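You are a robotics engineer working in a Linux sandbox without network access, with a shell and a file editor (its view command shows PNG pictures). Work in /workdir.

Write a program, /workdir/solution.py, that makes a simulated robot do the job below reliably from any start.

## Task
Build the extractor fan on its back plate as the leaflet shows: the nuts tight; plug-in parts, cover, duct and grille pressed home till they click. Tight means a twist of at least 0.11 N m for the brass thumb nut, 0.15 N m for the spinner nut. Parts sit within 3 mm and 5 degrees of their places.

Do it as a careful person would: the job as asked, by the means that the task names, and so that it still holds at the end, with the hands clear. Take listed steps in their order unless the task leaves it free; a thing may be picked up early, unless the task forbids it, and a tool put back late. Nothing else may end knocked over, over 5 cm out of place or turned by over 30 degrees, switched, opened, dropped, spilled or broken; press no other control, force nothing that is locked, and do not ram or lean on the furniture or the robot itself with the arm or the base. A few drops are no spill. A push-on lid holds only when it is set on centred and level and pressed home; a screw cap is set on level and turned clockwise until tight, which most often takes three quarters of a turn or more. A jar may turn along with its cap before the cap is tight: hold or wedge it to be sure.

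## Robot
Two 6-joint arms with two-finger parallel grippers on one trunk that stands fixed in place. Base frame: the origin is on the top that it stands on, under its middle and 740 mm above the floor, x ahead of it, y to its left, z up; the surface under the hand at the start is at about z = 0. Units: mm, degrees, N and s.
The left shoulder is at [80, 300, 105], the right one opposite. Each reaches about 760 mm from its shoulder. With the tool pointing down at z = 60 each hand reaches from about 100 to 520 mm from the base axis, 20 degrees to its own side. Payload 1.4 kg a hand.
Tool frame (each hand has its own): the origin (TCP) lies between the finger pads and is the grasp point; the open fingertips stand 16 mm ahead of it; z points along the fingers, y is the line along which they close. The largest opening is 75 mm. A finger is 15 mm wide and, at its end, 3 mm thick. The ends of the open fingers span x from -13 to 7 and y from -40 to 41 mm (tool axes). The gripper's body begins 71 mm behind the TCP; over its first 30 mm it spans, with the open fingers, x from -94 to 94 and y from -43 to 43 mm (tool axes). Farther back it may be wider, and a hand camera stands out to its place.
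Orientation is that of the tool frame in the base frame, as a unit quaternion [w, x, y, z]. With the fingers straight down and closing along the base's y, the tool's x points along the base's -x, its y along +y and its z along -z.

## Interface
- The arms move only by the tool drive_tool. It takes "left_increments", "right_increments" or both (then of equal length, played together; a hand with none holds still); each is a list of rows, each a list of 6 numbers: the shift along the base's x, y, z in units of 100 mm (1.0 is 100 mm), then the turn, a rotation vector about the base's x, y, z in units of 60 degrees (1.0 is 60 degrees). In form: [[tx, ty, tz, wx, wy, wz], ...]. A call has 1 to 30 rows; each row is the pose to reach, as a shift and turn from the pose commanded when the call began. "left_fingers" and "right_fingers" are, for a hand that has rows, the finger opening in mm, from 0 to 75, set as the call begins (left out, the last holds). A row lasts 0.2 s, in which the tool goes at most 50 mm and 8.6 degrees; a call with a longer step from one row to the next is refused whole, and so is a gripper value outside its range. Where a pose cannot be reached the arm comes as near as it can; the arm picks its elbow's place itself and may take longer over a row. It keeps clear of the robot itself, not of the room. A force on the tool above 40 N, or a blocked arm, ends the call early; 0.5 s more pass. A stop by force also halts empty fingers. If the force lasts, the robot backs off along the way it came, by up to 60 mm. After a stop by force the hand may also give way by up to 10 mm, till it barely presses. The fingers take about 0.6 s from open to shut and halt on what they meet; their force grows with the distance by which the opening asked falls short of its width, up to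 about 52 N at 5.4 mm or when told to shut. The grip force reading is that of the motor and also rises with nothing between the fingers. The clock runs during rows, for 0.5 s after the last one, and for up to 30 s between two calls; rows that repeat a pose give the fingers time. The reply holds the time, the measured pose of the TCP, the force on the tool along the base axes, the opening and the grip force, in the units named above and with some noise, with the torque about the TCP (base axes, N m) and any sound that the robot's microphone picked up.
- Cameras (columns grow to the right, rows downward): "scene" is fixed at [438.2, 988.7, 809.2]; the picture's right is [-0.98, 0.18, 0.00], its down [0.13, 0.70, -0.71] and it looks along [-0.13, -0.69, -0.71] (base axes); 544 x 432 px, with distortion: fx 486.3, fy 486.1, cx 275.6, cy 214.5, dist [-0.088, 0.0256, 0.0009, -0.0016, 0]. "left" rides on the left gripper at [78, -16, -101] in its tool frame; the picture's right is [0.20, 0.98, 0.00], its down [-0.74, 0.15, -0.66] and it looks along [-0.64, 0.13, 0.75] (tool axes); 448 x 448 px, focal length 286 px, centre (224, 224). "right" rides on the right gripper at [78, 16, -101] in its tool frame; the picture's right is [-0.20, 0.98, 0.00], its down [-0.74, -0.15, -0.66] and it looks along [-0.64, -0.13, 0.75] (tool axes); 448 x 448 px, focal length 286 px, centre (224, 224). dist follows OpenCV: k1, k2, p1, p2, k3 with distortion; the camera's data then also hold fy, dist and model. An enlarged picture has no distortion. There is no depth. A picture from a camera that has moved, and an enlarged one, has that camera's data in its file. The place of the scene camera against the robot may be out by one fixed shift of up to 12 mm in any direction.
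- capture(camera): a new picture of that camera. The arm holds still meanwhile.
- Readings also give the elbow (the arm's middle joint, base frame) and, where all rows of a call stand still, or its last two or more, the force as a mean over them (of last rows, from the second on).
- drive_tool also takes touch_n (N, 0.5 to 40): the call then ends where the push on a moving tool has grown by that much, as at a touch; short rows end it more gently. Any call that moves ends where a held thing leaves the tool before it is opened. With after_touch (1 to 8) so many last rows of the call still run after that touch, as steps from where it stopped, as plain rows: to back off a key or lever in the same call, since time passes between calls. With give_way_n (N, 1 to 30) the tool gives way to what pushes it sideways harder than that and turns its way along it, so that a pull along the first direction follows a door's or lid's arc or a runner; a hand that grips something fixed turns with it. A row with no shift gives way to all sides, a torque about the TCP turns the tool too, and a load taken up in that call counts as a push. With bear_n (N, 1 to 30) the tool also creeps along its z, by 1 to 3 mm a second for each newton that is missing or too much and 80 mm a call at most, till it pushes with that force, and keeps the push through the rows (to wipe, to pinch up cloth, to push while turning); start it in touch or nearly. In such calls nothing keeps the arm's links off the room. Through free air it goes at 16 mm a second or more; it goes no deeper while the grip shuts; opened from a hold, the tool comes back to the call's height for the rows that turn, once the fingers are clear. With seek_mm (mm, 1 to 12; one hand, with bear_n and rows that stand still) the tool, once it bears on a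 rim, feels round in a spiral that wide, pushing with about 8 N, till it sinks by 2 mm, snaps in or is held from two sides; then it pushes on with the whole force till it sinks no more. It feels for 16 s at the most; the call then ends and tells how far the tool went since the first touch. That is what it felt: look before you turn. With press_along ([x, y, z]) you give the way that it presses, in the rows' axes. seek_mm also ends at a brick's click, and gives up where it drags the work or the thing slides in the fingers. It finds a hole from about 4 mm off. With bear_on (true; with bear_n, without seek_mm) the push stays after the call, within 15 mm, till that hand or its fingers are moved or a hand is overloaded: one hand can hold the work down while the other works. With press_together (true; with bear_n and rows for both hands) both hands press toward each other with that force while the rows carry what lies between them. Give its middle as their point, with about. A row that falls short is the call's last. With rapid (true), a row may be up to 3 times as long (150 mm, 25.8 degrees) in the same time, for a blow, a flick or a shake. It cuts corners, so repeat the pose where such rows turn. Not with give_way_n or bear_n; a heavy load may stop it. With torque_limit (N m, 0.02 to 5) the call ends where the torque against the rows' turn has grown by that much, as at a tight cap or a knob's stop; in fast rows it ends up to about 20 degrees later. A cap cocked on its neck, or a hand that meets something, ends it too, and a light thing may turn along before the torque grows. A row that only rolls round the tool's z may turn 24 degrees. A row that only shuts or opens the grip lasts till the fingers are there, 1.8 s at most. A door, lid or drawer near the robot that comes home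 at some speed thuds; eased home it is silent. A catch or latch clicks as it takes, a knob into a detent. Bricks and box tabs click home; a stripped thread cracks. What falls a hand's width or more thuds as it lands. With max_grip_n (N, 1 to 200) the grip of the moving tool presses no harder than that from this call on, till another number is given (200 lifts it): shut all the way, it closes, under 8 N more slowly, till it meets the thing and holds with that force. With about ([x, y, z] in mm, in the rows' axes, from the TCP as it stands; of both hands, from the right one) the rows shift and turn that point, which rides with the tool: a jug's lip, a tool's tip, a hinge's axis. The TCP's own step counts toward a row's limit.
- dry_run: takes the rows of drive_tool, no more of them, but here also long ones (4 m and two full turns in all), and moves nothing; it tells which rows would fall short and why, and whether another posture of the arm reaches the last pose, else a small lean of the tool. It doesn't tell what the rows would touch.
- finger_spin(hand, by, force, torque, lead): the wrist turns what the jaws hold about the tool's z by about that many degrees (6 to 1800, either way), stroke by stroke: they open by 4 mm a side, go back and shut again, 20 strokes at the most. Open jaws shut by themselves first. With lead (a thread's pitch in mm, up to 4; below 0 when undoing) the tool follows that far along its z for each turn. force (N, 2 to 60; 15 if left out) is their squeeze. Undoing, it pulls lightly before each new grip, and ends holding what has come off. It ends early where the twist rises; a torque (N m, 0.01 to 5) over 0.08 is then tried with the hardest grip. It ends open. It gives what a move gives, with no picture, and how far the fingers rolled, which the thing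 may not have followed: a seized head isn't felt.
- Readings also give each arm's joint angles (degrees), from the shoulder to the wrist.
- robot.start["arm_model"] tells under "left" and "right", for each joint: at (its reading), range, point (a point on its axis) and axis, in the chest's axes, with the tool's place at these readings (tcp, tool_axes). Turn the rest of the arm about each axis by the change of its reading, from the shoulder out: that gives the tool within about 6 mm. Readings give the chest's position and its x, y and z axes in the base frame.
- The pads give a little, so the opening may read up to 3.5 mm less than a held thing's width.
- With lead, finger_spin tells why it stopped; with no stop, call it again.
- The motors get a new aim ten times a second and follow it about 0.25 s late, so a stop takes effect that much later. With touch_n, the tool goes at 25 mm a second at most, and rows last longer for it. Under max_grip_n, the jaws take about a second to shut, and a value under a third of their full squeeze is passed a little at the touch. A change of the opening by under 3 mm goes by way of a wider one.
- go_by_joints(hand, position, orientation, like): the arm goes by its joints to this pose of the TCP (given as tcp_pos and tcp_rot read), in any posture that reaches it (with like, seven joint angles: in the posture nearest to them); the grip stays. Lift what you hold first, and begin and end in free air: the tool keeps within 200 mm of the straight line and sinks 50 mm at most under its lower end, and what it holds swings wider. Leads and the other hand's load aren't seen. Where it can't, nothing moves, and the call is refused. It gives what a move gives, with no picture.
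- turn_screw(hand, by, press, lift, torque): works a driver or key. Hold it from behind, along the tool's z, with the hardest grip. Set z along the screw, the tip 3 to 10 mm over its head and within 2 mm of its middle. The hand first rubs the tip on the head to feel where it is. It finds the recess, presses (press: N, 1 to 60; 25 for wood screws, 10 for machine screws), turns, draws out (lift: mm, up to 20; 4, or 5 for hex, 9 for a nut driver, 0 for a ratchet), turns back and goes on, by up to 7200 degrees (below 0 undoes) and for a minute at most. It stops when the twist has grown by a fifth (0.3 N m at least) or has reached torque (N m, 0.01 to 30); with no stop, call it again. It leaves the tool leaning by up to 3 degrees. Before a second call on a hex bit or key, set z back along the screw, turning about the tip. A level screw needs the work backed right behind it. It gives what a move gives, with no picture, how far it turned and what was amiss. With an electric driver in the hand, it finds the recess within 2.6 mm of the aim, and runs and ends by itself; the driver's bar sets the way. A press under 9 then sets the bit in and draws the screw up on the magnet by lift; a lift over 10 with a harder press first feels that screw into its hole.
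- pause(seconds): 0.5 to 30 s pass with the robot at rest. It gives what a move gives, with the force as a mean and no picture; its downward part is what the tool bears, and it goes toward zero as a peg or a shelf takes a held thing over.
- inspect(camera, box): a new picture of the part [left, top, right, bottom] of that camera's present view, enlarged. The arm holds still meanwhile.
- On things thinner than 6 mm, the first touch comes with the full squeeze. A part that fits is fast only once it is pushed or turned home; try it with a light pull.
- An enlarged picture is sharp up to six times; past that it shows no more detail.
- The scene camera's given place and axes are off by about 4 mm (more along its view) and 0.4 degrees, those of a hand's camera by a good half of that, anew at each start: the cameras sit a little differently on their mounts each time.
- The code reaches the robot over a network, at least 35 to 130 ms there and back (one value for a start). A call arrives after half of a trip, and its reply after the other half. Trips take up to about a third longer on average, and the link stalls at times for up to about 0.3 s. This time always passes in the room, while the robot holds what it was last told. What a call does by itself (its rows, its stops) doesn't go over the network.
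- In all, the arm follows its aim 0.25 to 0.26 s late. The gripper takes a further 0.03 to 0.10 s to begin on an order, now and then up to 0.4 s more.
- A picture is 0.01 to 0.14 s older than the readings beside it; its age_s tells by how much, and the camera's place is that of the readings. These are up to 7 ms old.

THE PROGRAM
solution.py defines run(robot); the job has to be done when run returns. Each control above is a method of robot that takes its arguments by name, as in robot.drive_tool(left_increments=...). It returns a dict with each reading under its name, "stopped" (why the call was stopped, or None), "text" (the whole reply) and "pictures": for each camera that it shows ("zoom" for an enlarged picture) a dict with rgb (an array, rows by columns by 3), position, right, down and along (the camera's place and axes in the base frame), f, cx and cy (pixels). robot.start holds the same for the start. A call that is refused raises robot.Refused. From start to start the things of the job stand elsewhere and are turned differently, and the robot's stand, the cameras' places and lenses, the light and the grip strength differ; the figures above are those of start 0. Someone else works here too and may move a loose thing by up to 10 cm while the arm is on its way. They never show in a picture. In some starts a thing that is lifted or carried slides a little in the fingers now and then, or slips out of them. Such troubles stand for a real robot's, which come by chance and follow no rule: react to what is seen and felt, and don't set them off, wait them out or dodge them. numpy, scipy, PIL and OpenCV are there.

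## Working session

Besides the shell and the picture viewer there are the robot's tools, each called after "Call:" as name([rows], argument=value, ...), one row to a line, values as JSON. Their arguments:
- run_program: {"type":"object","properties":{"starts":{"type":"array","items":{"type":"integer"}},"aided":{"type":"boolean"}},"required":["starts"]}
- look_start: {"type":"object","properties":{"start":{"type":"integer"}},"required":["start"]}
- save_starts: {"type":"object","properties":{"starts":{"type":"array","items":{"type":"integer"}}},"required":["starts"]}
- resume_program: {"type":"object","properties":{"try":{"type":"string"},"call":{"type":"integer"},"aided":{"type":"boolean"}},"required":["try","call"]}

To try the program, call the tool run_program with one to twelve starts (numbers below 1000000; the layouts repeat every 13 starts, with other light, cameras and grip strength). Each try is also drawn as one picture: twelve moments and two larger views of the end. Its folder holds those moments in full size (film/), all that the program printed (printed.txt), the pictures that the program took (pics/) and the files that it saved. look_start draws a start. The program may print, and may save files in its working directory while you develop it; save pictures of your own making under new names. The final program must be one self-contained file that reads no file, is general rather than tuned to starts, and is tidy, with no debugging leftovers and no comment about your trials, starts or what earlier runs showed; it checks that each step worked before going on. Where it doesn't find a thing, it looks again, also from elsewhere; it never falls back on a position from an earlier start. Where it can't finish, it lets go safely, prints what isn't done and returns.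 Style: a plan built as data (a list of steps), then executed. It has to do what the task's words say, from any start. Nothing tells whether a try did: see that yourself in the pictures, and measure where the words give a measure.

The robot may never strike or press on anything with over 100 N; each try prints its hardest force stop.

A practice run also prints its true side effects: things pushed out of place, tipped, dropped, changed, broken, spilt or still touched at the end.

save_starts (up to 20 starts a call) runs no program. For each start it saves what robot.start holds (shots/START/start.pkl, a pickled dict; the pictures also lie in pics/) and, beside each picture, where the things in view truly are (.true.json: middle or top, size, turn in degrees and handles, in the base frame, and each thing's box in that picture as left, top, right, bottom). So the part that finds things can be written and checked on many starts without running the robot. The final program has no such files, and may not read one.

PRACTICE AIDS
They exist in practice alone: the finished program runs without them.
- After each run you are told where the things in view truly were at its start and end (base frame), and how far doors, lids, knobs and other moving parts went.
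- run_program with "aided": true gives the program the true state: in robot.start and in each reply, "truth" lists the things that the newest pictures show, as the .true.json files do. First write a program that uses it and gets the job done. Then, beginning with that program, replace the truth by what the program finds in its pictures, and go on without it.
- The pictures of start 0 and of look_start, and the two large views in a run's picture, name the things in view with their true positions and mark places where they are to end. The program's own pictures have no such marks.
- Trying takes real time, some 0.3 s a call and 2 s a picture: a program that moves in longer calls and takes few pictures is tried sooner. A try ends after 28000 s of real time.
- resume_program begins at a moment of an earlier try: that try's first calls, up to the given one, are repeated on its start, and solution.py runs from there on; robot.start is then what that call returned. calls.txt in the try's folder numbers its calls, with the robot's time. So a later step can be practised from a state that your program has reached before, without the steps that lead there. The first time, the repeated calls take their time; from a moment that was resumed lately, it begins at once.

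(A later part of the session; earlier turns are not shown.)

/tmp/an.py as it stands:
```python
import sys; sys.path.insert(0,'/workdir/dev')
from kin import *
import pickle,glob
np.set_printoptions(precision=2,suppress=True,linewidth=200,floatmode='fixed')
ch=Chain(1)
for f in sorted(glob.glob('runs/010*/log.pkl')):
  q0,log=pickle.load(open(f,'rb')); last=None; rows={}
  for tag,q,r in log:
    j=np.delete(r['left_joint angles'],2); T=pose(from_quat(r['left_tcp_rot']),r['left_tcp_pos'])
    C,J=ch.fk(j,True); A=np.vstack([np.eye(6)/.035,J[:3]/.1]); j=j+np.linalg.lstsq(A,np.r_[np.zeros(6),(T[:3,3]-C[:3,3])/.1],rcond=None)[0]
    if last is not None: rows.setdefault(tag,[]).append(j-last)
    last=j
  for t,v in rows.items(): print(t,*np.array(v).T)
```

```bash
cd /workdir; python3 /tmp/an.py
```

```text
w 0.8 [0.02 0.02 0.03] [ 0.01 -0.01 -0.00] [-0.07  0.01 -0.00] [ 0.13  0.01 -0.00] [-0.01  0.09  0.03] [ 0.10  0.00 -0.01]
w -0.8 [-0.03 -0.01  0.00] [ 0.00 -0.00  0.00] [-0.01  0.00  0.00] [-0.01  0.00  0.00] [-0.03  0.01  0.00] [ 0.01 -0.00  0.00]
w 1.1 [ 0.09 -0.01  0.08] [-0.00 -0.00 -0.00] [ 0.00  0.00 -0.00] [ 0.00  0.00 -0.00] [0.10 0.01 0.11] [ 0.10 -0.00 -0.00]
w -1.1 [-0.02  0.01 -0.00] [0.01 0.00 0.02] [-0.01 -0.00 -0.01] [-0.01 -0.00 -0.02] [-0.09 -0.01  0.00] [-0.10  0.00  0.00]
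w 1.4 [0.06 0.04 0.13] [-0.02  0.01  0.03] [ 0.02 -0.01  0.00] [0.04 0.09 0.18] [0.17 0.23 0.19] [0.21 0.19 0.20]
w -1.4 [-0.11 -0.06 -0.20] [ 0.01 -0.03  0.01] [-0.01  0.02 -0.01] [-0.01 -0.06 -0.02] [-0.30 -0.12 -0.20] [-0.40 -0.20 -0.30]
w 1.8 [0.17 0.17 0.20] [0.01 0.00 0.01] [ 0.02 -0.00 -0.04] [0.21 0.20 0.15] [0.31 0.22 0.20] [0.40 0.20 0.20]
w -1.8 [-0.14 -0.24 -0.18] [-0.03 -0.00  0.04] [ 0.02  0.01 -0.00] [-0.26 -0.19 -0.23] [-0.33 -0.28 -0.21] [-0.39 -0.40 -0.40]
w 2.4 [0.26 0.29 0.41] [-0.03  0.02 -0.01] [-0.03  0.02 -0.01] [0.49 0.50 0.30] [0.52 0.60 0.70] [0.60 0.50 0.60]
w -2.4 [-0.45 -0.25 -0.17] [-0.00 -0.00 -0.00] [-0.00  0.03 -0.01] [-0.50 -0.47 -0.41] [-0.62 -0.37 -0.41] [-0.69 -0.51 -0.50]
s 1.2 [-0.06 -0.05  0.06] [ 0.01 -0.02  0.05] [0.00 0.10 0.12] [-0.01  0.01 -0.01] [-0.02  0.02 -0.03] [ 0.01 -0.01  0.01]
s -1.2 [-0.02 -0.01 -0.01] [-0.01  0.00 -0.01] [-0.01 -0.01 -0.00] [-0.00 -0.01  0.01] [0.01 0.01 0.01] [-0.00 -0.00 -0.00]
s 1.6 [ 0.02 -0.02  0.01] [-0.01  0.00 -0.01] [0.30 0.42 0.21] [0.01 0.01 0.02] [-0.01  0.01 -0.01] [ 0.00 -0.00  0.00]
s -1.6 [-0.04 -0.00 -0.01] [-0.02  0.02 -0.00] [-0.01 -0.03 -0.11] [ 0.01  0.05 -0.01] [0.02 0.00 0.01] [-0.00  0.00 -0.00]
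s 2.0 [ 0.01  0.03 -0.04] [-0.01  0.02  0.02] [0.53 0.37 0.62] [ 0.03 -0.04  0.01] [-0.10 -0.02  0.02] [-0.00  0.01 -0.01]
s -2.0 [-0.02  0.01 -0.01] [-0.05  0.04 -0.02] [-0.33 -0.20 -0.11] [ 0.01 -0.03  0.00] [ 0.01 -0.00  0.01] [-0.00  0.00 -0.00]
s 2.6 [-0.06  0.02  0.10] [0.41 0.09 0.36] [0.93 0.97 0.63] [ 0.13 -0.02  0.06] [-0.02 -0.01 -0.00] [ 0.00  0.00 -0.00]
s -2.6 [ 0.09 -0.02  0.01] [-0.18  0.01 -0.01] [-0.53 -0.58 -0.54] [-0.05  0.02 -0.03] [ 0.00  0.01 -0.01] [ 0.00 -0.00  0.00]
```

```bash
cd /workdir; ls -la . src dev runs; cat src/a_geometry.py src/b_solids.py src/c_models.py
```

```text
.:
total 44
drwxr-xr-x  8 agent agent 4096 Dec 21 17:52 .
drwxr-xr-x 22 root  root  4096 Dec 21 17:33 ..
drwxr-xr-x  3 agent agent 4096 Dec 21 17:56 dev
-rw-r--r--  1 agent agent  650 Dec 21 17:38 mos.py
drwxr-xr-x  2 agent agent 4096 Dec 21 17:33 pics
drwxr-xr-x 14 agent agent 4096 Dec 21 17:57 runs
drwxr-xr-x 15 agent agent 4096 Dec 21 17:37 shots
-rw-r--r--  1 agent agent 1024 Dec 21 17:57 solution.py
drwxr-xr-x  2 agent agent 4096 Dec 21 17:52 src
drwxr-xr-x  3 agent agent 4096 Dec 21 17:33 start0

dev:
total 64
drwxr-xr-x 3 agent agent 4096 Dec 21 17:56 .
drwxr-xr-x 8 agent agent 4096 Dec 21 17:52 ..
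drwxr-xr-x 2 agent agent 4096 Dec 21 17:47 __pycache__
-rw-r--r-- 1 agent agent 1825 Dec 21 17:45 cam.py
-rw-r--r-- 1 agent agent 2200 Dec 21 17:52 dimfit.py
-rw-r--r-- 1 agent agent 1615 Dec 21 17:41 kin.py
-rw-r--r-- 1 agent agent 1052 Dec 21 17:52 lib.py
-rw-r--r-- 1 agent agent 2956 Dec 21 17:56 parts_par.py
-rw-r--r-- 1 agent agent 1554 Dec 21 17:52 plate_par.py
-rw-r--r-- 1 agent agent 1003 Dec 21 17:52 t1.py
-rw-r--r-- 1 agent agent  701 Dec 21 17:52 t2.py
-rw-r--r-- 1 agent agent 1670 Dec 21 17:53 t3.py
-rw-r--r-- 1 agent agent  601 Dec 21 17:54 t4.py
-rw-r--r-- 1 agent agent 2628 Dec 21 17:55 t5.py
-rw-r--r-- 1 agent agent 1170 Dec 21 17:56 t6.py
-rw-r--r-- 1 agent agent 2186 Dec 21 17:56 t7.py

runs:
total 56
drwxr-xr-x 14 agent agent 4096 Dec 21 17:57 .
drwxr-xr-x  8 agent agent 4096 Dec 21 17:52 ..
drwxr-xr-x  4 agent agent 4096 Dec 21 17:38 002_start6
drwxr-xr-x  4 agent agent 4096 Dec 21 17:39 003_start6
drwxr-xr-x  4 agent agent 4096 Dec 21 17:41 004_start6
drwxr-xr-x  4 agent agent 4096 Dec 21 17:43 005_start6
drwxr-xr-x  4 agent agent 4096 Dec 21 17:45 006_start6
drwxr-xr-x  4 agent agent 4096 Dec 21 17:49 007_start6
drwxr-xr-x  4 agent agent 4096 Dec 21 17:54 008_start0
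drwxr-xr-x  4 agent agent 4096 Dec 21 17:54 008_start10
drwxr-xr-x  4 agent agent 4096 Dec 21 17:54 008_start9
drwxr-xr-x  4 agent agent 4096 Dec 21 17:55 009_start0
drwxr-xr-x  4 agent agent 4096 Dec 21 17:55 009_start10
drwxr-xr-x  4 agent agent 4096 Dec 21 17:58 010_start4

src:
total 36
drwxr-xr-x 2 agent agent 4096 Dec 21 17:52 .
drwxr-xr-x 8 agent agent 4096 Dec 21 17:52 ..
-rw-r--r-- 1 agent agent 2376 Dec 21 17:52 a_geometry.py
-rw-r--r-- 1 agent agent 8041 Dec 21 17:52 b_solids.py
-rw-r--r-- 1 agent agent  389 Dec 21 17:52 c_models.py
-rw-r--r-- 1 agent agent 9282 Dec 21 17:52 d_vision.py
"""Builds the extractor fan on its back plate, in the order of the leaflet.

Everything is found with the hand cameras, by fitting solid models to the edges in their pictures.
The back plate serves as the gauge that shows where the hands truly are.
Lengths are in mm, joint angles in degrees; a pose is a 4 x 4 matrix.
"""
from dataclasses import dataclass

import cv2
import numpy as np
from scipy.optimize import least_squares
from scipy.spatial import ConvexHull
from scipy.spatial.transform import Rotation

# ---------------------------------------------------------------------------------------------- geometry

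X, Y, Z = np.eye(3)
DOWN = np.diag([-1.0, 1.0, -1.0])


def norm(v):
    return np.linalg.norm(v, axis=-1)


def unit(v):
    return v / np.maximum(norm(v), 1e-12)[..., None]


def turn(degrees):
    """The rotation matrix of a rotation vector given in degrees."""
    return cv2.Rodrigues(np.radians(np.asarray(degrees, float)))[0]


def turn_of(R):
    """The rotation vector, in degrees, of a rotation matrix or a pose."""
    return np.degrees(Rotation.from_matrix(R[..., :3, :3]).as_rotvec())


def pose(p=(0, 0, 0), R=None):
    T = np.eye(4)
    T[:3, 3] = p
    if R is not None:
        T[:3, :3] = R
    return T


def standing(x, y, yaw=0.0, z=0.0):
    return pose((x, y, z), turn(Z * yaw))


def inverse(T):
    return pose(-T[:3, 3] @ T[:3, :3], T[:3, :3].T)


def carry(T, points):
    return np.asarray(points, float) @ T[:3, :3].T + T[:3, 3]


def twist(step):
    """The pose of a shift and a rotation vector."""
    return pose(step[:3], turn(step[3:]))


def twist_of(T):
    return np.r_[T[:3, 3], turn_of(T)]


def shifted(T, by):
    return pose(T[:3, 3] + by, T[:3, :3])


def gap(A, B):
    """The shift and the turn, in base axes, that lead from pose A to pose B."""
    return np.r_[B[:3, 3] - A[:3, 3], turn_of(B[:3, :3] @ A[:3, :3].T)]


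def between(A, B, share):
    step = gap(A, B) * share
    return pose(A[:3, 3] + step[:3], turn(step[3:]) @ A[:3, :3])


def yaw_of(T):
    return np.degrees(np.arctan2(T[1, 0] - T[0, 1], T[0, 0] + T[1, 1]))


def tilt_of(T):
    return np.degrees(np.arccos(np.clip(T[2, 2], -1, 1)))


def wrap(angle, period=360.0):
    return (angle + period / 2) % period - period / 2


def heading(degrees):
    a = np.radians(degrees)
    return np.stack([np.cos(a), np.sin(a), np.zeros_like(a)], -1)


# ---------------------------------------------------------------------------------------------- solids

def tone(rgb):
    """Colours on a log scale, where light, exposure and colour cast drop out of differences."""
    return np.log(np.asarray(rgb, np.float32) + 8.0)


class Solid:
    """A piece of a model: `edges` holds points on its edges, their directions and the two faces' normals."""

    def __init__(self, colour, side, bevel, edges, corners, traced):
        self.tones = np.array([tone(colour), tone(np.multiply(colour, 0.72) if side is None else side)])
        self.bevel, self.edges, self.corners, self.traced = bevel, edges, corners, traced

    def outline(self, eye):
        return self.edges


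class Hull(Solid):
    """The convex hull of some points."""

    def __init__(self, points, colour, side=None, bevel=0.0, step=2.5, traced=True):
        points = np.asarray(points, float)
        hull = ConvexHull(points)
        _, first = np.unique(hull.equations.round(6) + 0.0, axis=0, return_index=True)
        self.planes = hull.equations[first]
        found = {}
        for i, triangle in enumerate(hull.simplices):
            for k, j in enumerate(hull.neighbors[i]):
                normals = hull.equations[[i, j], :3]
                if normals[0] @ normals[1] < 0.999:
                    found[tuple(sorted(np.delete(triangle, k)))] = normals
        rows = []
        for (i, j), normals in sorted(found.items()):
            a, b = points[i], points[j]
            n = int((norm(b - a) - 2 * bevel) / step + 0.37)
            rows += [[a + (b - a) * (k + 1) / (n + 1), unit(b - a), *normals] for k in range(n)]
        super().__init__(colour, side, bevel, np.array(rows).reshape(-1, 4, 3), points, traced)

    def hit(self, eye, rays):
        """How far along each ray the solid begins, and the upward part of its normal there."""
        slope = rays @ self.planes[:, :3].T
        t = -(self.planes[:, :3] @ eye + self.planes[:, 3]) / np.where(abs(slope) < 1e-9, 1e-9, slope)
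        entries = np.where(slope <= -1e-9, t, -np.inf)
        face = entries.argmax(1)
        near, far = entries.max(1), np.where(slope > -1e-9, t, np.inf).min(1)
        return np.where((near < far) & (near > 0), near, np.inf), self.planes[face, :3]

    def distance(self, points):
        return (points @ self.planes[:, :3].T + self.planes[:, 3]).max(-1)


class Round(Solid):
    """An upright cylinder or cone, with a bore if given."""

    def __init__(self, radius, z0, z1, colour, side=None, at=(0, 0), top_radius=None, bore=0.0, bevel=0.0,
                 step=1.5, traced=True):
        self.at, self.z0, self.z1, self.bore, self.step = np.array([*at, 0.0]), z0, z1, bore, step
        self.radius = radius
        self.flare = 0.0 if top_radius is None else (top_radius - radius) / (z1 - z0)
        out = heading(np.linspace(0, 360, int(np.clip(6.3 * radius / step, 16, 90)), endpoint=False))
        wall = unit(out - self.flare * Z)
        rims = [(self.radius_at(z0), z0, -Z, wall), (self.radius_at(z1), z1, Z, wall)]
        if bore:
            rims += [(bore, z0, -Z, -out), (bore, z1, Z, -out)]
        edges = np.concatenate([np.stack([self.at + r * out + z * Z, np.cross(Z, out), 0 * out + face, other], 1)
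                                for r, z, face, other in rims])
        super().__init__(colour, side, bevel, edges, edges[::2, 0], traced)

    def radius_at(self, z):
        return self.radius + self.flare * (z - self.z0)

    def outline(self, eye):
        """The rims, and the two lines along which the wall turns away from the eye."""
        to_eye = eye - self.at
        share = self.radius_at(eye[2]) / max(norm(to_eye[:2]), 1e-6)
        count = int((self.z1 - self.z0 - 2 * self.bevel) / self.step)
        if abs(share) >= 1 or count < 1:
            return self.edges
        z = np.linspace(self.z0, self.z1, count + 2)[1:-1, None]
        rows = [self.edges]
        for sign in (-1, 1):
            out = heading(np.degrees(np.arctan2(to_eye[1], to_eye[0]) + sign * np.arccos(share)))
            wall, along = unit(out - self.flare * Z), unit(Z + self.flare * out)
            lean = 0.02 * np.cross(wall, along)
            rows.append(np.stack(np.broadcast_arrays(self.at + self.radius_at(z) * out + z * Z, along,
                                                     wall + lean, wall - lean), 1))
        return np.concatenate(rows)

    def hit(self, eye, rays):
        o = eye - self.at
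        dz = np.where(abs(rays[:, 2]) < 1e-9, 1e-9, rays[:, 2])
        ends = np.sort(np.array([self.z0 - o[2], self.z1 - o[2]])[:, None] / dz, 0)

        def inside(radius, flare):
            a = rays[:, 0] ** 2 + rays[:, 1] ** 2 - (flare * dz) ** 2
            a = np.where(abs(a) < 1e-12, 1e-12, a)
            b = rays[:, :2] @ o[:2] - radius * flare * dz
            square = b * b - a * (o[:2] @ o[:2] - radius ** 2)
            root = np.sqrt(np.maximum(square, 0)) / abs(a)
            low, high = -b / a - root, -b / a + root
            widening = flare * dz > 0
            return (np.where(a > 0, np.where(square > 0, low, np.inf), np.where(widening, high, -np.inf)),
                    np.where(a > 0, high, np.where(widening, np.inf, low)))

        low, high = inside(self.radius_at(o[2]), self.flare)
        near, far = np.maximum(low, ends[0]), np.minimum(high, ends[1])
        normal = np.where((ends[0] >= low)[:, None], -np.sign(dz)[:, None] * Z, unit(X - self.flare * Z))
        if self.bore:
            low, high = inside(self.bore, 0.0)
            hollow = (low < near) & (near < high)
            near, normal = np.where(hollow, high, near), np.where(hollow[:, None], X, normal)
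        return np.where((near < far) & (near > 0), near, np.inf), normal

    def distance(self, points):
        r, z = norm(points[..., :2] - self.at[:2]), points[..., 2]
        outside = np.maximum((r - self.radius_at(z)) / np.hypot(1, self.flare), self.bore - r if self.bore else -r - 99)
        return np.maximum(outside, np.maximum(self.z0 - z, z - self.z1))


def block(xs, ys, zs, colour, place=np.eye(4), **options):
    return Hull(carry(place, [(x, y, z) for x in xs for y in ys for z in zs]), colour, **options)


class Model:
    def __init__(self, solids):
        self.solids = solids
        self.corners = np.concatenate([s.corners for s in solids])
        self.low, self.high = self.corners.min(0), self.corners.max(0)
        self.middle = (self.low + self.high) / 2
        self.reach = norm(self.corners - self.middle).max()

    def distance(self, points):
        return np.min([s.distance(points) for s in self.solids], 0)


@dataclass(eq=False)
class Body:
    """A model at a pose. An unsure one only hides things: the edges next to it are not used."""
    model: Model
    T: np.ndarray
    unsure: bool = False

    def moved(self, by):
        return Body(self.model, by @ self.T, self.unsure)

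    @property
    def middle(self):
        return carry(self.T, self.model.middle)


def cast(bodies, eye, rays):
    """For each ray the distance, the tone and the number of the first solid that it meets (-1: the table)."""
    depth = np.where(rays[:, 2] < -1e-6, -eye[2] / np.minimum(rays[:, 2], -1e-6), 1e5) + 0.5
    tones = np.tile(tone(TABLE), (len(rays), 1))
    which = np.full(len(rays), -1)
    first = 0
    for body in bodies:
        to_middle = body.middle - eye
        near = np.flatnonzero(to_middle @ to_middle - (rays @ to_middle) ** 2 < (body.model.reach + 1) ** 2)
        if len(near):
            R = body.T[:3, :3]
            own_eye, own_rays = (eye - body.T[:3, 3]) @ R, rays[near] @ R
            for k, solid in enumerate(body.model.solids):
                t, normal = solid.hit(own_eye, own_rays)
                met = t < depth[near]
                at = near[met]
                depth[at], which[at] = t[met], first + k
                tones[at] = np.nan if body.unsure else solid.tones[(abs(normal[met, 2]) < 0.5).astype(int)]
        first += len(body.model.solids)
    return depth, tones, which


# ---------------------------------------------------------------------------------------------- models

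TABLE, WHITE, WOOD, VENT = (58, 82, 68), (170, 168, 158), (135, 95, 55), (98, 98, 96)
RED, YELLOW, BLACK, BLUE = (135, 38, 35), (160, 118, 28), (30, 30, 30), (40, 70, 115)
BRASS, OLIVE, STEEL, COPPER, GREY = (150, 115, 45), (66, 64, 24), (92, 92, 90), (75, 42, 18), (115, 115, 112)
```

```bash
cd /workdir; cat src/d_vision.py dev/lib.py dev/kin.py dev/plate_par.py dev/parts_par.py
```

```text
# ---------------------------------------------------------------------------------------------- vision

class View:
    """A picture without distortion, and the pose of its camera as the robot reads it."""

    def __init__(self, picture):
        self.rgb = np.ascontiguousarray(picture["rgb"])
        self.size = np.array(self.rgb.shape[1::-1])
        self.f, self.centre = picture["f"], np.array([picture["cx"], picture["cy"]]) - 0.5
        axes = np.array([picture["right"], picture["down"], picture["along"]], float).T
        self.read = pose(picture["position"], Rotation.from_matrix(axes).as_matrix())
        self.smooth = cv2.GaussianBlur(self.rgb.astype(np.float32), (0, 0), 0.7)

    def project(self, points):
        """Pixels of points in the camera's frame."""
        return points[..., :2] / np.maximum(points[..., 2:], 1.0) * self.f + self.centre

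    def rays(self, pixels):
        flat = (np.asarray(pixels, float) - self.centre) / self.f
        return unit(np.concatenate([flat, np.ones_like(flat[..., :1])], -1))

    def holds(self, pixels, margin=0):
        return ((pixels >= margin) & (pixels <= self.size - 1 - margin)).all(-1)

    def sample(self, pixels, image=None):
        at = pixels.astype(np.float32).reshape(len(pixels), -1, 2)
        image = self.smooth if image is None else image
        values = cv2.remap(image, at[..., 0], at[..., 1], cv2.INTER_LINEAR, borderMode=cv2.BORDER_REPLICATE)
        return values.reshape(pixels.shape[:-1] + image.shape[2:])


def vivid(difference):
    """Weighs a difference of tones so that hue counts for more than brightness, which shadows change."""
    return difference - 0.6 * difference.mean(-1, keepdims=True)


@dataclass
class Edges:
    """Edge points that a view should show: their places, directions across them, and contrasts."""
    view: View
    points: np.ndarray
    across: np.ndarray
    contrast: np.ndarray
    weight: np.ndarray
    source: np.ndarray

    def pixels(self, camera):
        to_camera = inverse(camera)
        at = self.view.project(carry(to_camera, self.points))
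        return at, unit(self.view.project(carry(to_camera, self.points + 0.1 * self.across)) - at)


def edge_points(body, eye):
    """Points on the outline and the creases of a body seen from eye, and the ways across them."""
    own_eye = carry(inverse(body.T), eye)
    parts = [(k, s.outline(own_eye)) for k, s in enumerate(body.model.solids) if s.traced]
    owner = np.concatenate([np.full(len(e), k) for k, e in parts])
    point, along, one, other = np.concatenate([e for _, e in parts]).transpose(1, 0, 2)
    bevel = np.array([s.bevel for s in body.model.solids])[owner, None]
    sight = unit(point - own_eye)
    faces = ((one * sight).sum(1) < 0).astype(int) + ((other * sight).sum(1) < 0)
    across = unit(np.cross(along, sight))
    across *= np.where((across * (one + other)).sum(1) < 0, -1, 1)[:, None]
    core = point - bevel * (one + other) / (1 + (one * other).sum(1))[:, None]
    point = core + bevel * np.where((faces == 2)[:, None], unit(one + other), across)
    faces[abs((along * sight).sum(1)) > 0.97] = 0
    return carry(body.T, point), across @ body.T[:3, :3].T, faces, owner, bevel[:, 0]


def expected_edges(view, camera, targets, others):
    """The edges of the target bodies that are in plain sight from the camera's pose."""
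    eye, rows, first = camera[:3, 3], [], 0
    for body in targets:
        point, across, faces, owner, bevel = edge_points(body, eye)
        rows.append((point, across, faces, owner + first, bevel))
        first += len(body.model.solids)
    point, across, faces, owner, bevel = map(np.concatenate, zip(*rows))
    local = carry(inverse(camera), point)
    source = np.flatnonzero((faces > 0) & (local[:, 2] > 20) & view.holds(view.project(local), 4))
    point, across, faces, owner, bevel = (a[source] for a in (point, across, faces, owner, bevel))
    distance = norm(point - eye)
    aside = np.maximum(1.5 * distance / view.f, 0.3) + 0.45 * bevel
    rays = unit(np.concatenate([point + s * aside[:, None] * across for s in (-1, 1)]) - eye)
    depth, tones, which = (a.reshape(2, len(point), *a.shape[1:]) for a in cast(targets + others, eye, rays))
    contrast = np.nan_to_num(vivid(tones[1] - tones[0]))
    slack = 4 * aside + 1
    plain = ((which[0] == owner) & (depth > distance - slack).all(0) & (norm(contrast) > 0.12)
             & ((faces == 1) | (which[1] == owner)))
    weight = np.minimum(norm(contrast) / 0.4, 1) * np.where(faces == 2, 1 / (1.5 + 2 * bevel), 1)
    return Edges(view, point[plain], across[plain], unit(contrast[plain]), weight[plain], source[plain])


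def edge_strength(change, contrast):
    """How much a change of tone looks like the contrast that is expected."""
    along = (change * contrast).sum(-1)
    return np.maximum(along, 0) * (along / np.maximum(norm(change), 1e-6)) ** 2


def trace(edges, camera, span):
    """Looks across each edge point, span pixels each way. Gives the pixels found and their clearness."""
    at, normal = edges.pixels(camera)
    steps = np.arange(-int(span) - 3, int(span) + 4)
    line = at[:, None] + steps[:, None] * normal[:, None]
    sideways = normal[:, None, ::-1] * (1.2, -1.2)
    colours = sum(edges.view.sample(line + k * sideways) for k in (-1, 0, 1)) / 3
    tones = tone(colours)
    strength = edge_strength(vivid(tones[:, 2:] - tones[:, :-2]), edges.contrast[:, None])
    peak = (strength[:, 1:-1] >= strength[:, :-2]) & (strength[:, 1:-1] >= strength[:, 2:])
    merit = peak * np.sqrt(strength[:, 1:-1]) * np.exp(-0.7 * (steps[2:-2] / span) ** 2)
    best, row = merit[:, 1:-1].argmax(1) + 2, np.arange(len(at))
    slope = colours[:, 2:] - colours[:, :-2]
    rise = np.maximum((slope * unit(slope[row, best])[:, None]).sum(-1), 0) ** 2
    around = np.arange(-2, 3)
    rise = rise[row[:, None], best[:, None] + around]
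    offset = steps[1:-1][best] + rise @ around / np.maximum(rise.sum(1), 1e-6)
    clear = np.clip((strength[row, best] - 0.02) / 0.06, 0, 1) * (merit[row, best - 1] > 0)
    return at + offset[:, None] * normal, normal, clear


def best_shift(edges, camera, span):
    """The shift of the picture, up to span pixels, at which the edges match best, and how well."""
    at, normal = edges.pixels(camera)
    pick = np.linspace(0, len(at) - 1, min(len(at), 160)).astype(int)
    step = max(1.0, span / 16)
    grid = np.arange(-span, span + 0.1, step)
    shifts = np.stack(np.meshgrid(grid, grid), -1).reshape(-1, 2)
    tones = tone(cv2.GaussianBlur(edges.view.smooth, (0, 0), 0.5 * step))
    spots, reach = at[pick, None] + shifts, (step + 0.5) * normal[pick, None]
    change = vivid(edges.view.sample(spots + reach, tones) - edges.view.sample(spots - reach, tones))
    strength = np.minimum(edge_strength(change, edges.contrast[pick, None]), 0.2) / 0.2
    merit = edges.weight[pick] @ strength / edges.weight[pick].sum() * (1 - 0.1 * (norm(shifts) / span) ** 2)
    return shifts[merit.argmax()], merit.max()


@dataclass
class Fit:
    move: np.ndarray
    match: float
    count: int
    spread: np.ndarray


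def fit(views, camera, targets, others, frame, prior, spans):
    """Finds the move of the target bodies that lays their edges on those in the views.

    The move is sought as a twist of `frame` whose parts have the standard deviations `prior`; spans are the
    widths of the search (mm), round by round.
    """
    state, prior = np.zeros(6), np.asarray(prior, float)
    result = Fit(np.eye(4), 0.0, 0, prior)
    for span in spans:
        move = frame @ twist(state) @ inverse(frame)
        found = []
        for view in views:
            edges = expected_edges(view, camera, [b.moved(move) for b in targets], others)
            if len(edges.points):
                scale = view.f / np.median(norm(edges.points - camera[:3, 3]))
                reach = np.clip(span * scale, 2.5, 40)
                own = carry(inverse(move @ frame), edges.points)
                found.append((view, own, *trace(edges, camera, reach), edges.weight, reach, max(0.5, 0.12 * scale)))
        count = sum(len(f[1]) for f in found)
        if count < 12:
            return result
        weight, clear = (np.concatenate([f[k] for f in found]) for k in (5, 4))
        reach, noise = (np.concatenate([np.full(len(f[1]), f[k]) for f in found]) for k in (6, 7))

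        def misses(s):
            T = inverse(camera) @ frame @ twist(s)
            return np.concatenate([((view.project(carry(T, own)) - seen) * normal).sum(1)
                                   for view, own, seen, normal, *_ in found])

        for shrink in (1.0, 0.6, 0.35, 0.25):
            miss = misses(state)
            J = np.stack([(misses(state + 0.01 * d) - miss) / 0.01 for d in np.eye(6)], 1)
            width = np.maximum(reach * shrink, 1.5 * noise)
            trust = weight * clear / (1 + (miss / width) ** 2) ** 2 / (4 * noise ** 2)
            H = J.T @ (J * trust[:, None]) + np.diag(prior ** -2)
            state = state - np.linalg.solve(H, J.T @ (trust * miss) + state / prior ** 2)
        match = weight @ (clear * (abs(misses(state)) < 2.5 * noise)) / weight.sum()
        result = Fit(frame @ twist(state) @ inverse(frame), match, count, np.sqrt(np.diag(np.linalg.inv(H))))
    return result
import glob,types,sys,numpy as np,cv2
from PIL import Image
def source(): return ''.join(open(f).read() for f in sorted(glob.glob('/workdir/src/*.py')))
def load():
    open('/tmp/S_mod.py','w').write(source()); sys.path.insert(0,'/tmp'); sys.dont_write_bytecode=True
    import S_mod; return S_mod
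np.set_printoptions(precision=2,suppress=True,linewidth=200)
def overlay(S,view,cam,targets,others,scale=1,col=(0,255,255),im=None):
    if im is None: im=cv2.resize(view.rgb,None,fx=scale,fy=scale,interpolation=cv2.INTER_CUBIC)
    e=S.expected_edges(view,cam,targets,others)
    if len(e.points):
        for p in e.pixels(cam)[0]:
            x,y=np.round((p+.5)*scale-.5).astype(int); im[y,x]=col
            if scale>=2: im[y-1:y+1,x-1:x+1]=col
    return im
def sheet(ims,out,cols=3):
    h=max(i.shape[0] for i in ims);w=max(i.shape[1] for i in ims);rows=-(-len(ims)//cols)
    W=np.zeros((h*rows,w*cols,3),np.uint8)
    for k,i in enumerate(ims): W[k//cols*h:k//cols*h+i.shape[0],k%cols*w:k%cols*w+i.shape[1]]=i
    Image.fromarray(W).save(out)
import numpy as np, cv2
def rot(v): return cv2.Rodrigues(np.asarray(v,float))[0]
def rotvec(R):
    from scipy.spatial.transform import Rotation
    return Rotation.from_matrix(R).as_rotvec()
def pose(R=None,p=(0,0,0)):
    T=np.eye(4)
    if R is not None: T[:3,:3]=R
    T[:3,3]=p; return T
def quat(R):
    from scipy.spatial.transform import Rotation
    q=Rotation.from_matrix(R).as_quat(); return [q[3],q[0],q[1],q[2]]
def from_quat(q):
    from scipy.spatial.transform import Rotation
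    return Rotation.from_quat([q[1],q[2],q[3],q[0]]).as_matrix()
DOWN=np.diag([-1.,1,-1])
def down(yaw=0): return rot([0,0,np.radians(yaw)])@DOWN
class Chain:
    def __init__(s,side):
        y=300*side
        s.P=np.array([[60,y,0],[80,y,105],[80,y,369],[325,y,429],[325,y,355],[325,y,355.]])
        s.A=np.array([[0,0,-side],[0,1,0],[0,1,0],[0,1,0],[side,0,0],[0,0,side]],float)
        s.q0=np.array([0,0,90,90,90,0.]); s.T=pose(DOWN,[281,y,188.74])
    def fk(s,q,jac=False):
        M=np.eye(4); ax=[];pt=[]
        for P,A,d in zip(s.P,s.A,np.radians(q-s.q0)):
            ax.append(M[:3,:3]@A); pt.append(M[:3,:3]@P+M[:3,3])
            R=rot(A*d); M=M@pose(R,P-R@P)
        T=M@s.T
        if not jac: return T
        ax=np.array(ax);pt=np.array(pt)
        return T,np.vstack([np.cross(ax,T[:3,3]-pt).T,ax.T])*np.pi/180
    def ik(s,T,q):
        q=np.array(q,float)
        for _ in range(30):
            C,J=s.fk(q,True)
            e=np.r_[T[:3,3]-C[:3,3],rotvec(T[:3,:3]@C[:3,:3].T)]
            d=np.linalg.solve(J,e); q+=d/max(1,abs(d).max()/15)
            if abs(d).max()<1e-5: break
        return q
D=dict(bx0=-92,bx1=142,by=88,hb=10,px0=-73,px1=123,py=73,hp=14,bb=1.0,pb=1.0,v0=53.4,v1=44.7,v2=16.3,vp=21,vw=9.5,vh=.2,
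 ro=58,ri=56,rh=5,sr=44,sd=3,sh=26,sx=96,cy=41,ty=0,dy=-40,cro=12.5,cri=9.6,ch=6,tx=14.5,tw=8.5,th=6,dx=10.5,dw=9.5,dh=6,wall=3,sb=.5,ry=58.5,rx=18,rw=1.5,rz=4,
 k0=-58.5,k1=54.5,kw=10,ky0=69,ky1=85.5,kh=17)
def plate(S,d):
    from types import SimpleNamespace as N
    d=N(**d); block=S.block; Round=S.Round; hp=d.hp
    s=[block((d.bx0,d.bx1),(-d.by,d.by),(0,d.hb),S.WOOD,bevel=d.bb,step=5),block((d.px0,d.px1),(-d.py,d.py),(d.hb,hp),S.WHITE,bevel=d.pb,step=5)]
    for k in range(-2,3):
        w=(d.v0,d.v1,d.v2)[abs(k)]; s.append(block((-w,w),(k*d.vp-d.vw,k*d.vp+d.vw),(hp-1,hp+d.vh),S.VENT,side=S.VENT,step=5))
    s.append(Round(d.ro,hp,hp+d.rh,S.WHITE,bore=d.ri,bevel=.4))
    for a in(90,210,330): s.append(Round(d.sd,hp,hp+d.sh,S.STEEL,at=d.sr*S.heading(a)[:2],bevel=.8))
    s.append(Round(d.cro,hp,hp+d.ch,S.YELLOW,at=(d.sx,d.cy),bore=d.cri,bevel=.3,step=2.5))
    for y,a,b,h,c in((d.ty,d.tx,d.tw,d.th,S.RED),(d.dy,d.dx,d.dw,d.dh,S.BLACK)):
        for g in(-1,1):
            s.append(block((d.sx+g*a,d.sx+g*(a+d.wall)),(y-b-d.wall,y+b+d.wall),(hp,hp+h),c,bevel=d.sb))
            s.append(block((d.sx-a,d.sx+a),(y+g*b,y+g*(b+d.wall)),(hp,hp+h),c,bevel=d.sb))
    for g in(-1,1):
        s.append(block((d.sx-d.rx,d.sx+d.rx),(g*(d.ry-d.rw),g*(d.ry+d.rw)),(hp,hp+d.rz),S.WHITE,bevel=.5))
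        for k in(d.k0,d.k1): s.append(block((k-d.kw,k+d.kw),(g*d.ky0,g*d.ky1),(d.hb,d.kh),S.STEEL,bevel=.8))
    return S.Model(s)
import numpy as np
from types import SimpleNamespace as N
def grommet(S,d): d=N(**d); return S.Model([S.Round(d.r,0,d.h,S.BLACK,side=(20,20,20),bore=d.b,bevel=d.v,step=1)])
def nut(S,d): d=N(**d); return S.Model([S.Round(d.r0,0,d.z,S.BRASS,S.OLIVE,bevel=.4,step=1),S.Round(d.r,d.z,d.h,S.BRASS,S.OLIVE,bore=d.b,bevel=d.v,step=1)])
def spinner(S,d): d=N(**d); return S.Model([S.Round(d.r,0,d.z,S.GREY,(70,72,70),bevel=.5,step=1),S.Round(d.r1,d.z,d.h,S.GREY,S.GREY,top_radius=d.r2,bevel=.5,step=1)])
def cap(S,d): d=N(**d); return S.Model([S.Round(d.r,0,d.h,S.YELLOW,bevel=d.v,step=1),S.Round(d.r1,d.h-1,d.h+.1,(80,80,80),(80,80,80),step=1)])
def timer(S,d): d=N(**d); return S.Model([S.block((-d.x,d.x),(-d.y,d.y),(0,d.h),S.RED,bevel=d.v,step=1.3)])
def sensor(S,d): d=N(**d); return S.Model([S.block((-d.x,d.x),(-d.y,d.y),(0,d.h),S.BLACK,bevel=d.v,step=1.3)])
def cover(S,d): d=N(**d); return S.Model([S.block((-d.x,d.x),(-d.y,d.y),(0,d.h),S.WHITE,bevel=d.v)])
def duct(S,d): d=N(**d); return S.Model([S.Round(d.r,0,d.h,S.WHITE,bore=d.b,bevel=.5)])
def grille(S,d):
    d=N(**d); return S.Model([S.Round(d.rl,0,d.z0,S.WHITE,bore=d.b,bevel=.3),S.Round(d.r,d.z0,d.z1,S.WHITE,bore=d.b,bevel=.3),S.Round(d.k,d.z0,d.h,S.WHITE,bevel=1.)]+
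        [S.Round(d.r0+k*d.rs+d.rw,d.z0,d.z2,S.WHITE,bore=d.r0+k*d.rs-d.rw,step=4) for k in range(4)])
def motor(S,d):
    d=N(**d); s=[S.Round(d.r,0,d.c0,S.STEEL,(50,62,55),bevel=.5),S.Round(d.rc,d.c0,d.c1,S.COPPER,S.COPPER),S.Round(d.r,d.c1,d.hb,S.STEEL,(70,75,70),bevel=1.5),
       S.Round(d.rb,d.hb,d.hs,S.STEEL,bevel=.5),S.Round(d.rs,d.hs,d.h,S.STEEL,(80,88,80),bevel=.8)]
    for a in(90,210,330):
        s+=[S.Round(d.re,d.l0,d.l1,S.STEEL,at=d.lr*S.heading(a)[:2],bore=d.b,bevel=.3),S.block((15,d.lr-5),(-d.w,d.w),(d.l0,d.l1),S.STEEL,S.standing(0,0,a),bevel=.5)]
    return S.Model(s)
def impeller(S,d):
    d=N(**d); s=[S.Round(d.r,0,d.h,S.BLUE,bore=d.b,bevel=1.)]
    for a in range(0,360,60):
        s.append(S.block((15,d.R),(-d.w,d.w),(-d.t,d.t),S.BLUE,S.standing(0,0,a+d.a0,d.z)@S.pose(R=S.turn(S.X*d.p)),side=S.BLUE,bevel=.5))
    return S.Model(s)
PAR={'motor grommet':(grommet,dict(r=8,h=10,b=3.4,v=.6),'b v h'),'brass thumb nut':(nut,dict(r0=6,z=7,r=8.3,h=22,b=3.2,v=.5),'r0 z r b'),
'spinner nut':(spinner,dict(r=13,z=13,r1=12.5,r2=7.5,h=20),'z r1 r2 h'),'motor capacitor':(cap,dict(r=9,h=32,v=1.5,r1=7.5),'h v r1'),
'timer module':(timer,dict(x=14,y=8,h=30,v=.8),'y h v'),'damp sensor':(sensor,dict(x=10,y=9,h=26,v=.8),'y h v'),'wiring cover':(cover,dict(x=22,y=63,h=42,v=2),'x h v'),
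'fan duct':(duct,dict(r=62.5,h=92,b=59.5),'h b'),'fan grille':(grille,dict(rl=58.5,z0=5,z1=8,z2=8,r=62.5,b=54.5,k=17,h=24,r0=23.5,rs=8.5,rw=1.4),'z0 z1 z2 b k r0 rs rw rl'),
'fan motor':(motor,dict(r=21,rc=21.2,c0=16,c1=27,hb=34,rb=8.5,hs=38,rs=4,h=78,re=9,l0=10,l1=13,lr=44,b=3.6,w=7),'r rc c0 c1 hb rb hs rs re l0 l1 b w'),
'impeller':(impeller,dict(r=19,h=30,b=4.3,R=53,w=12.5,t=1,z=10,p=30,a0=0),'r b R w t z p')}
```

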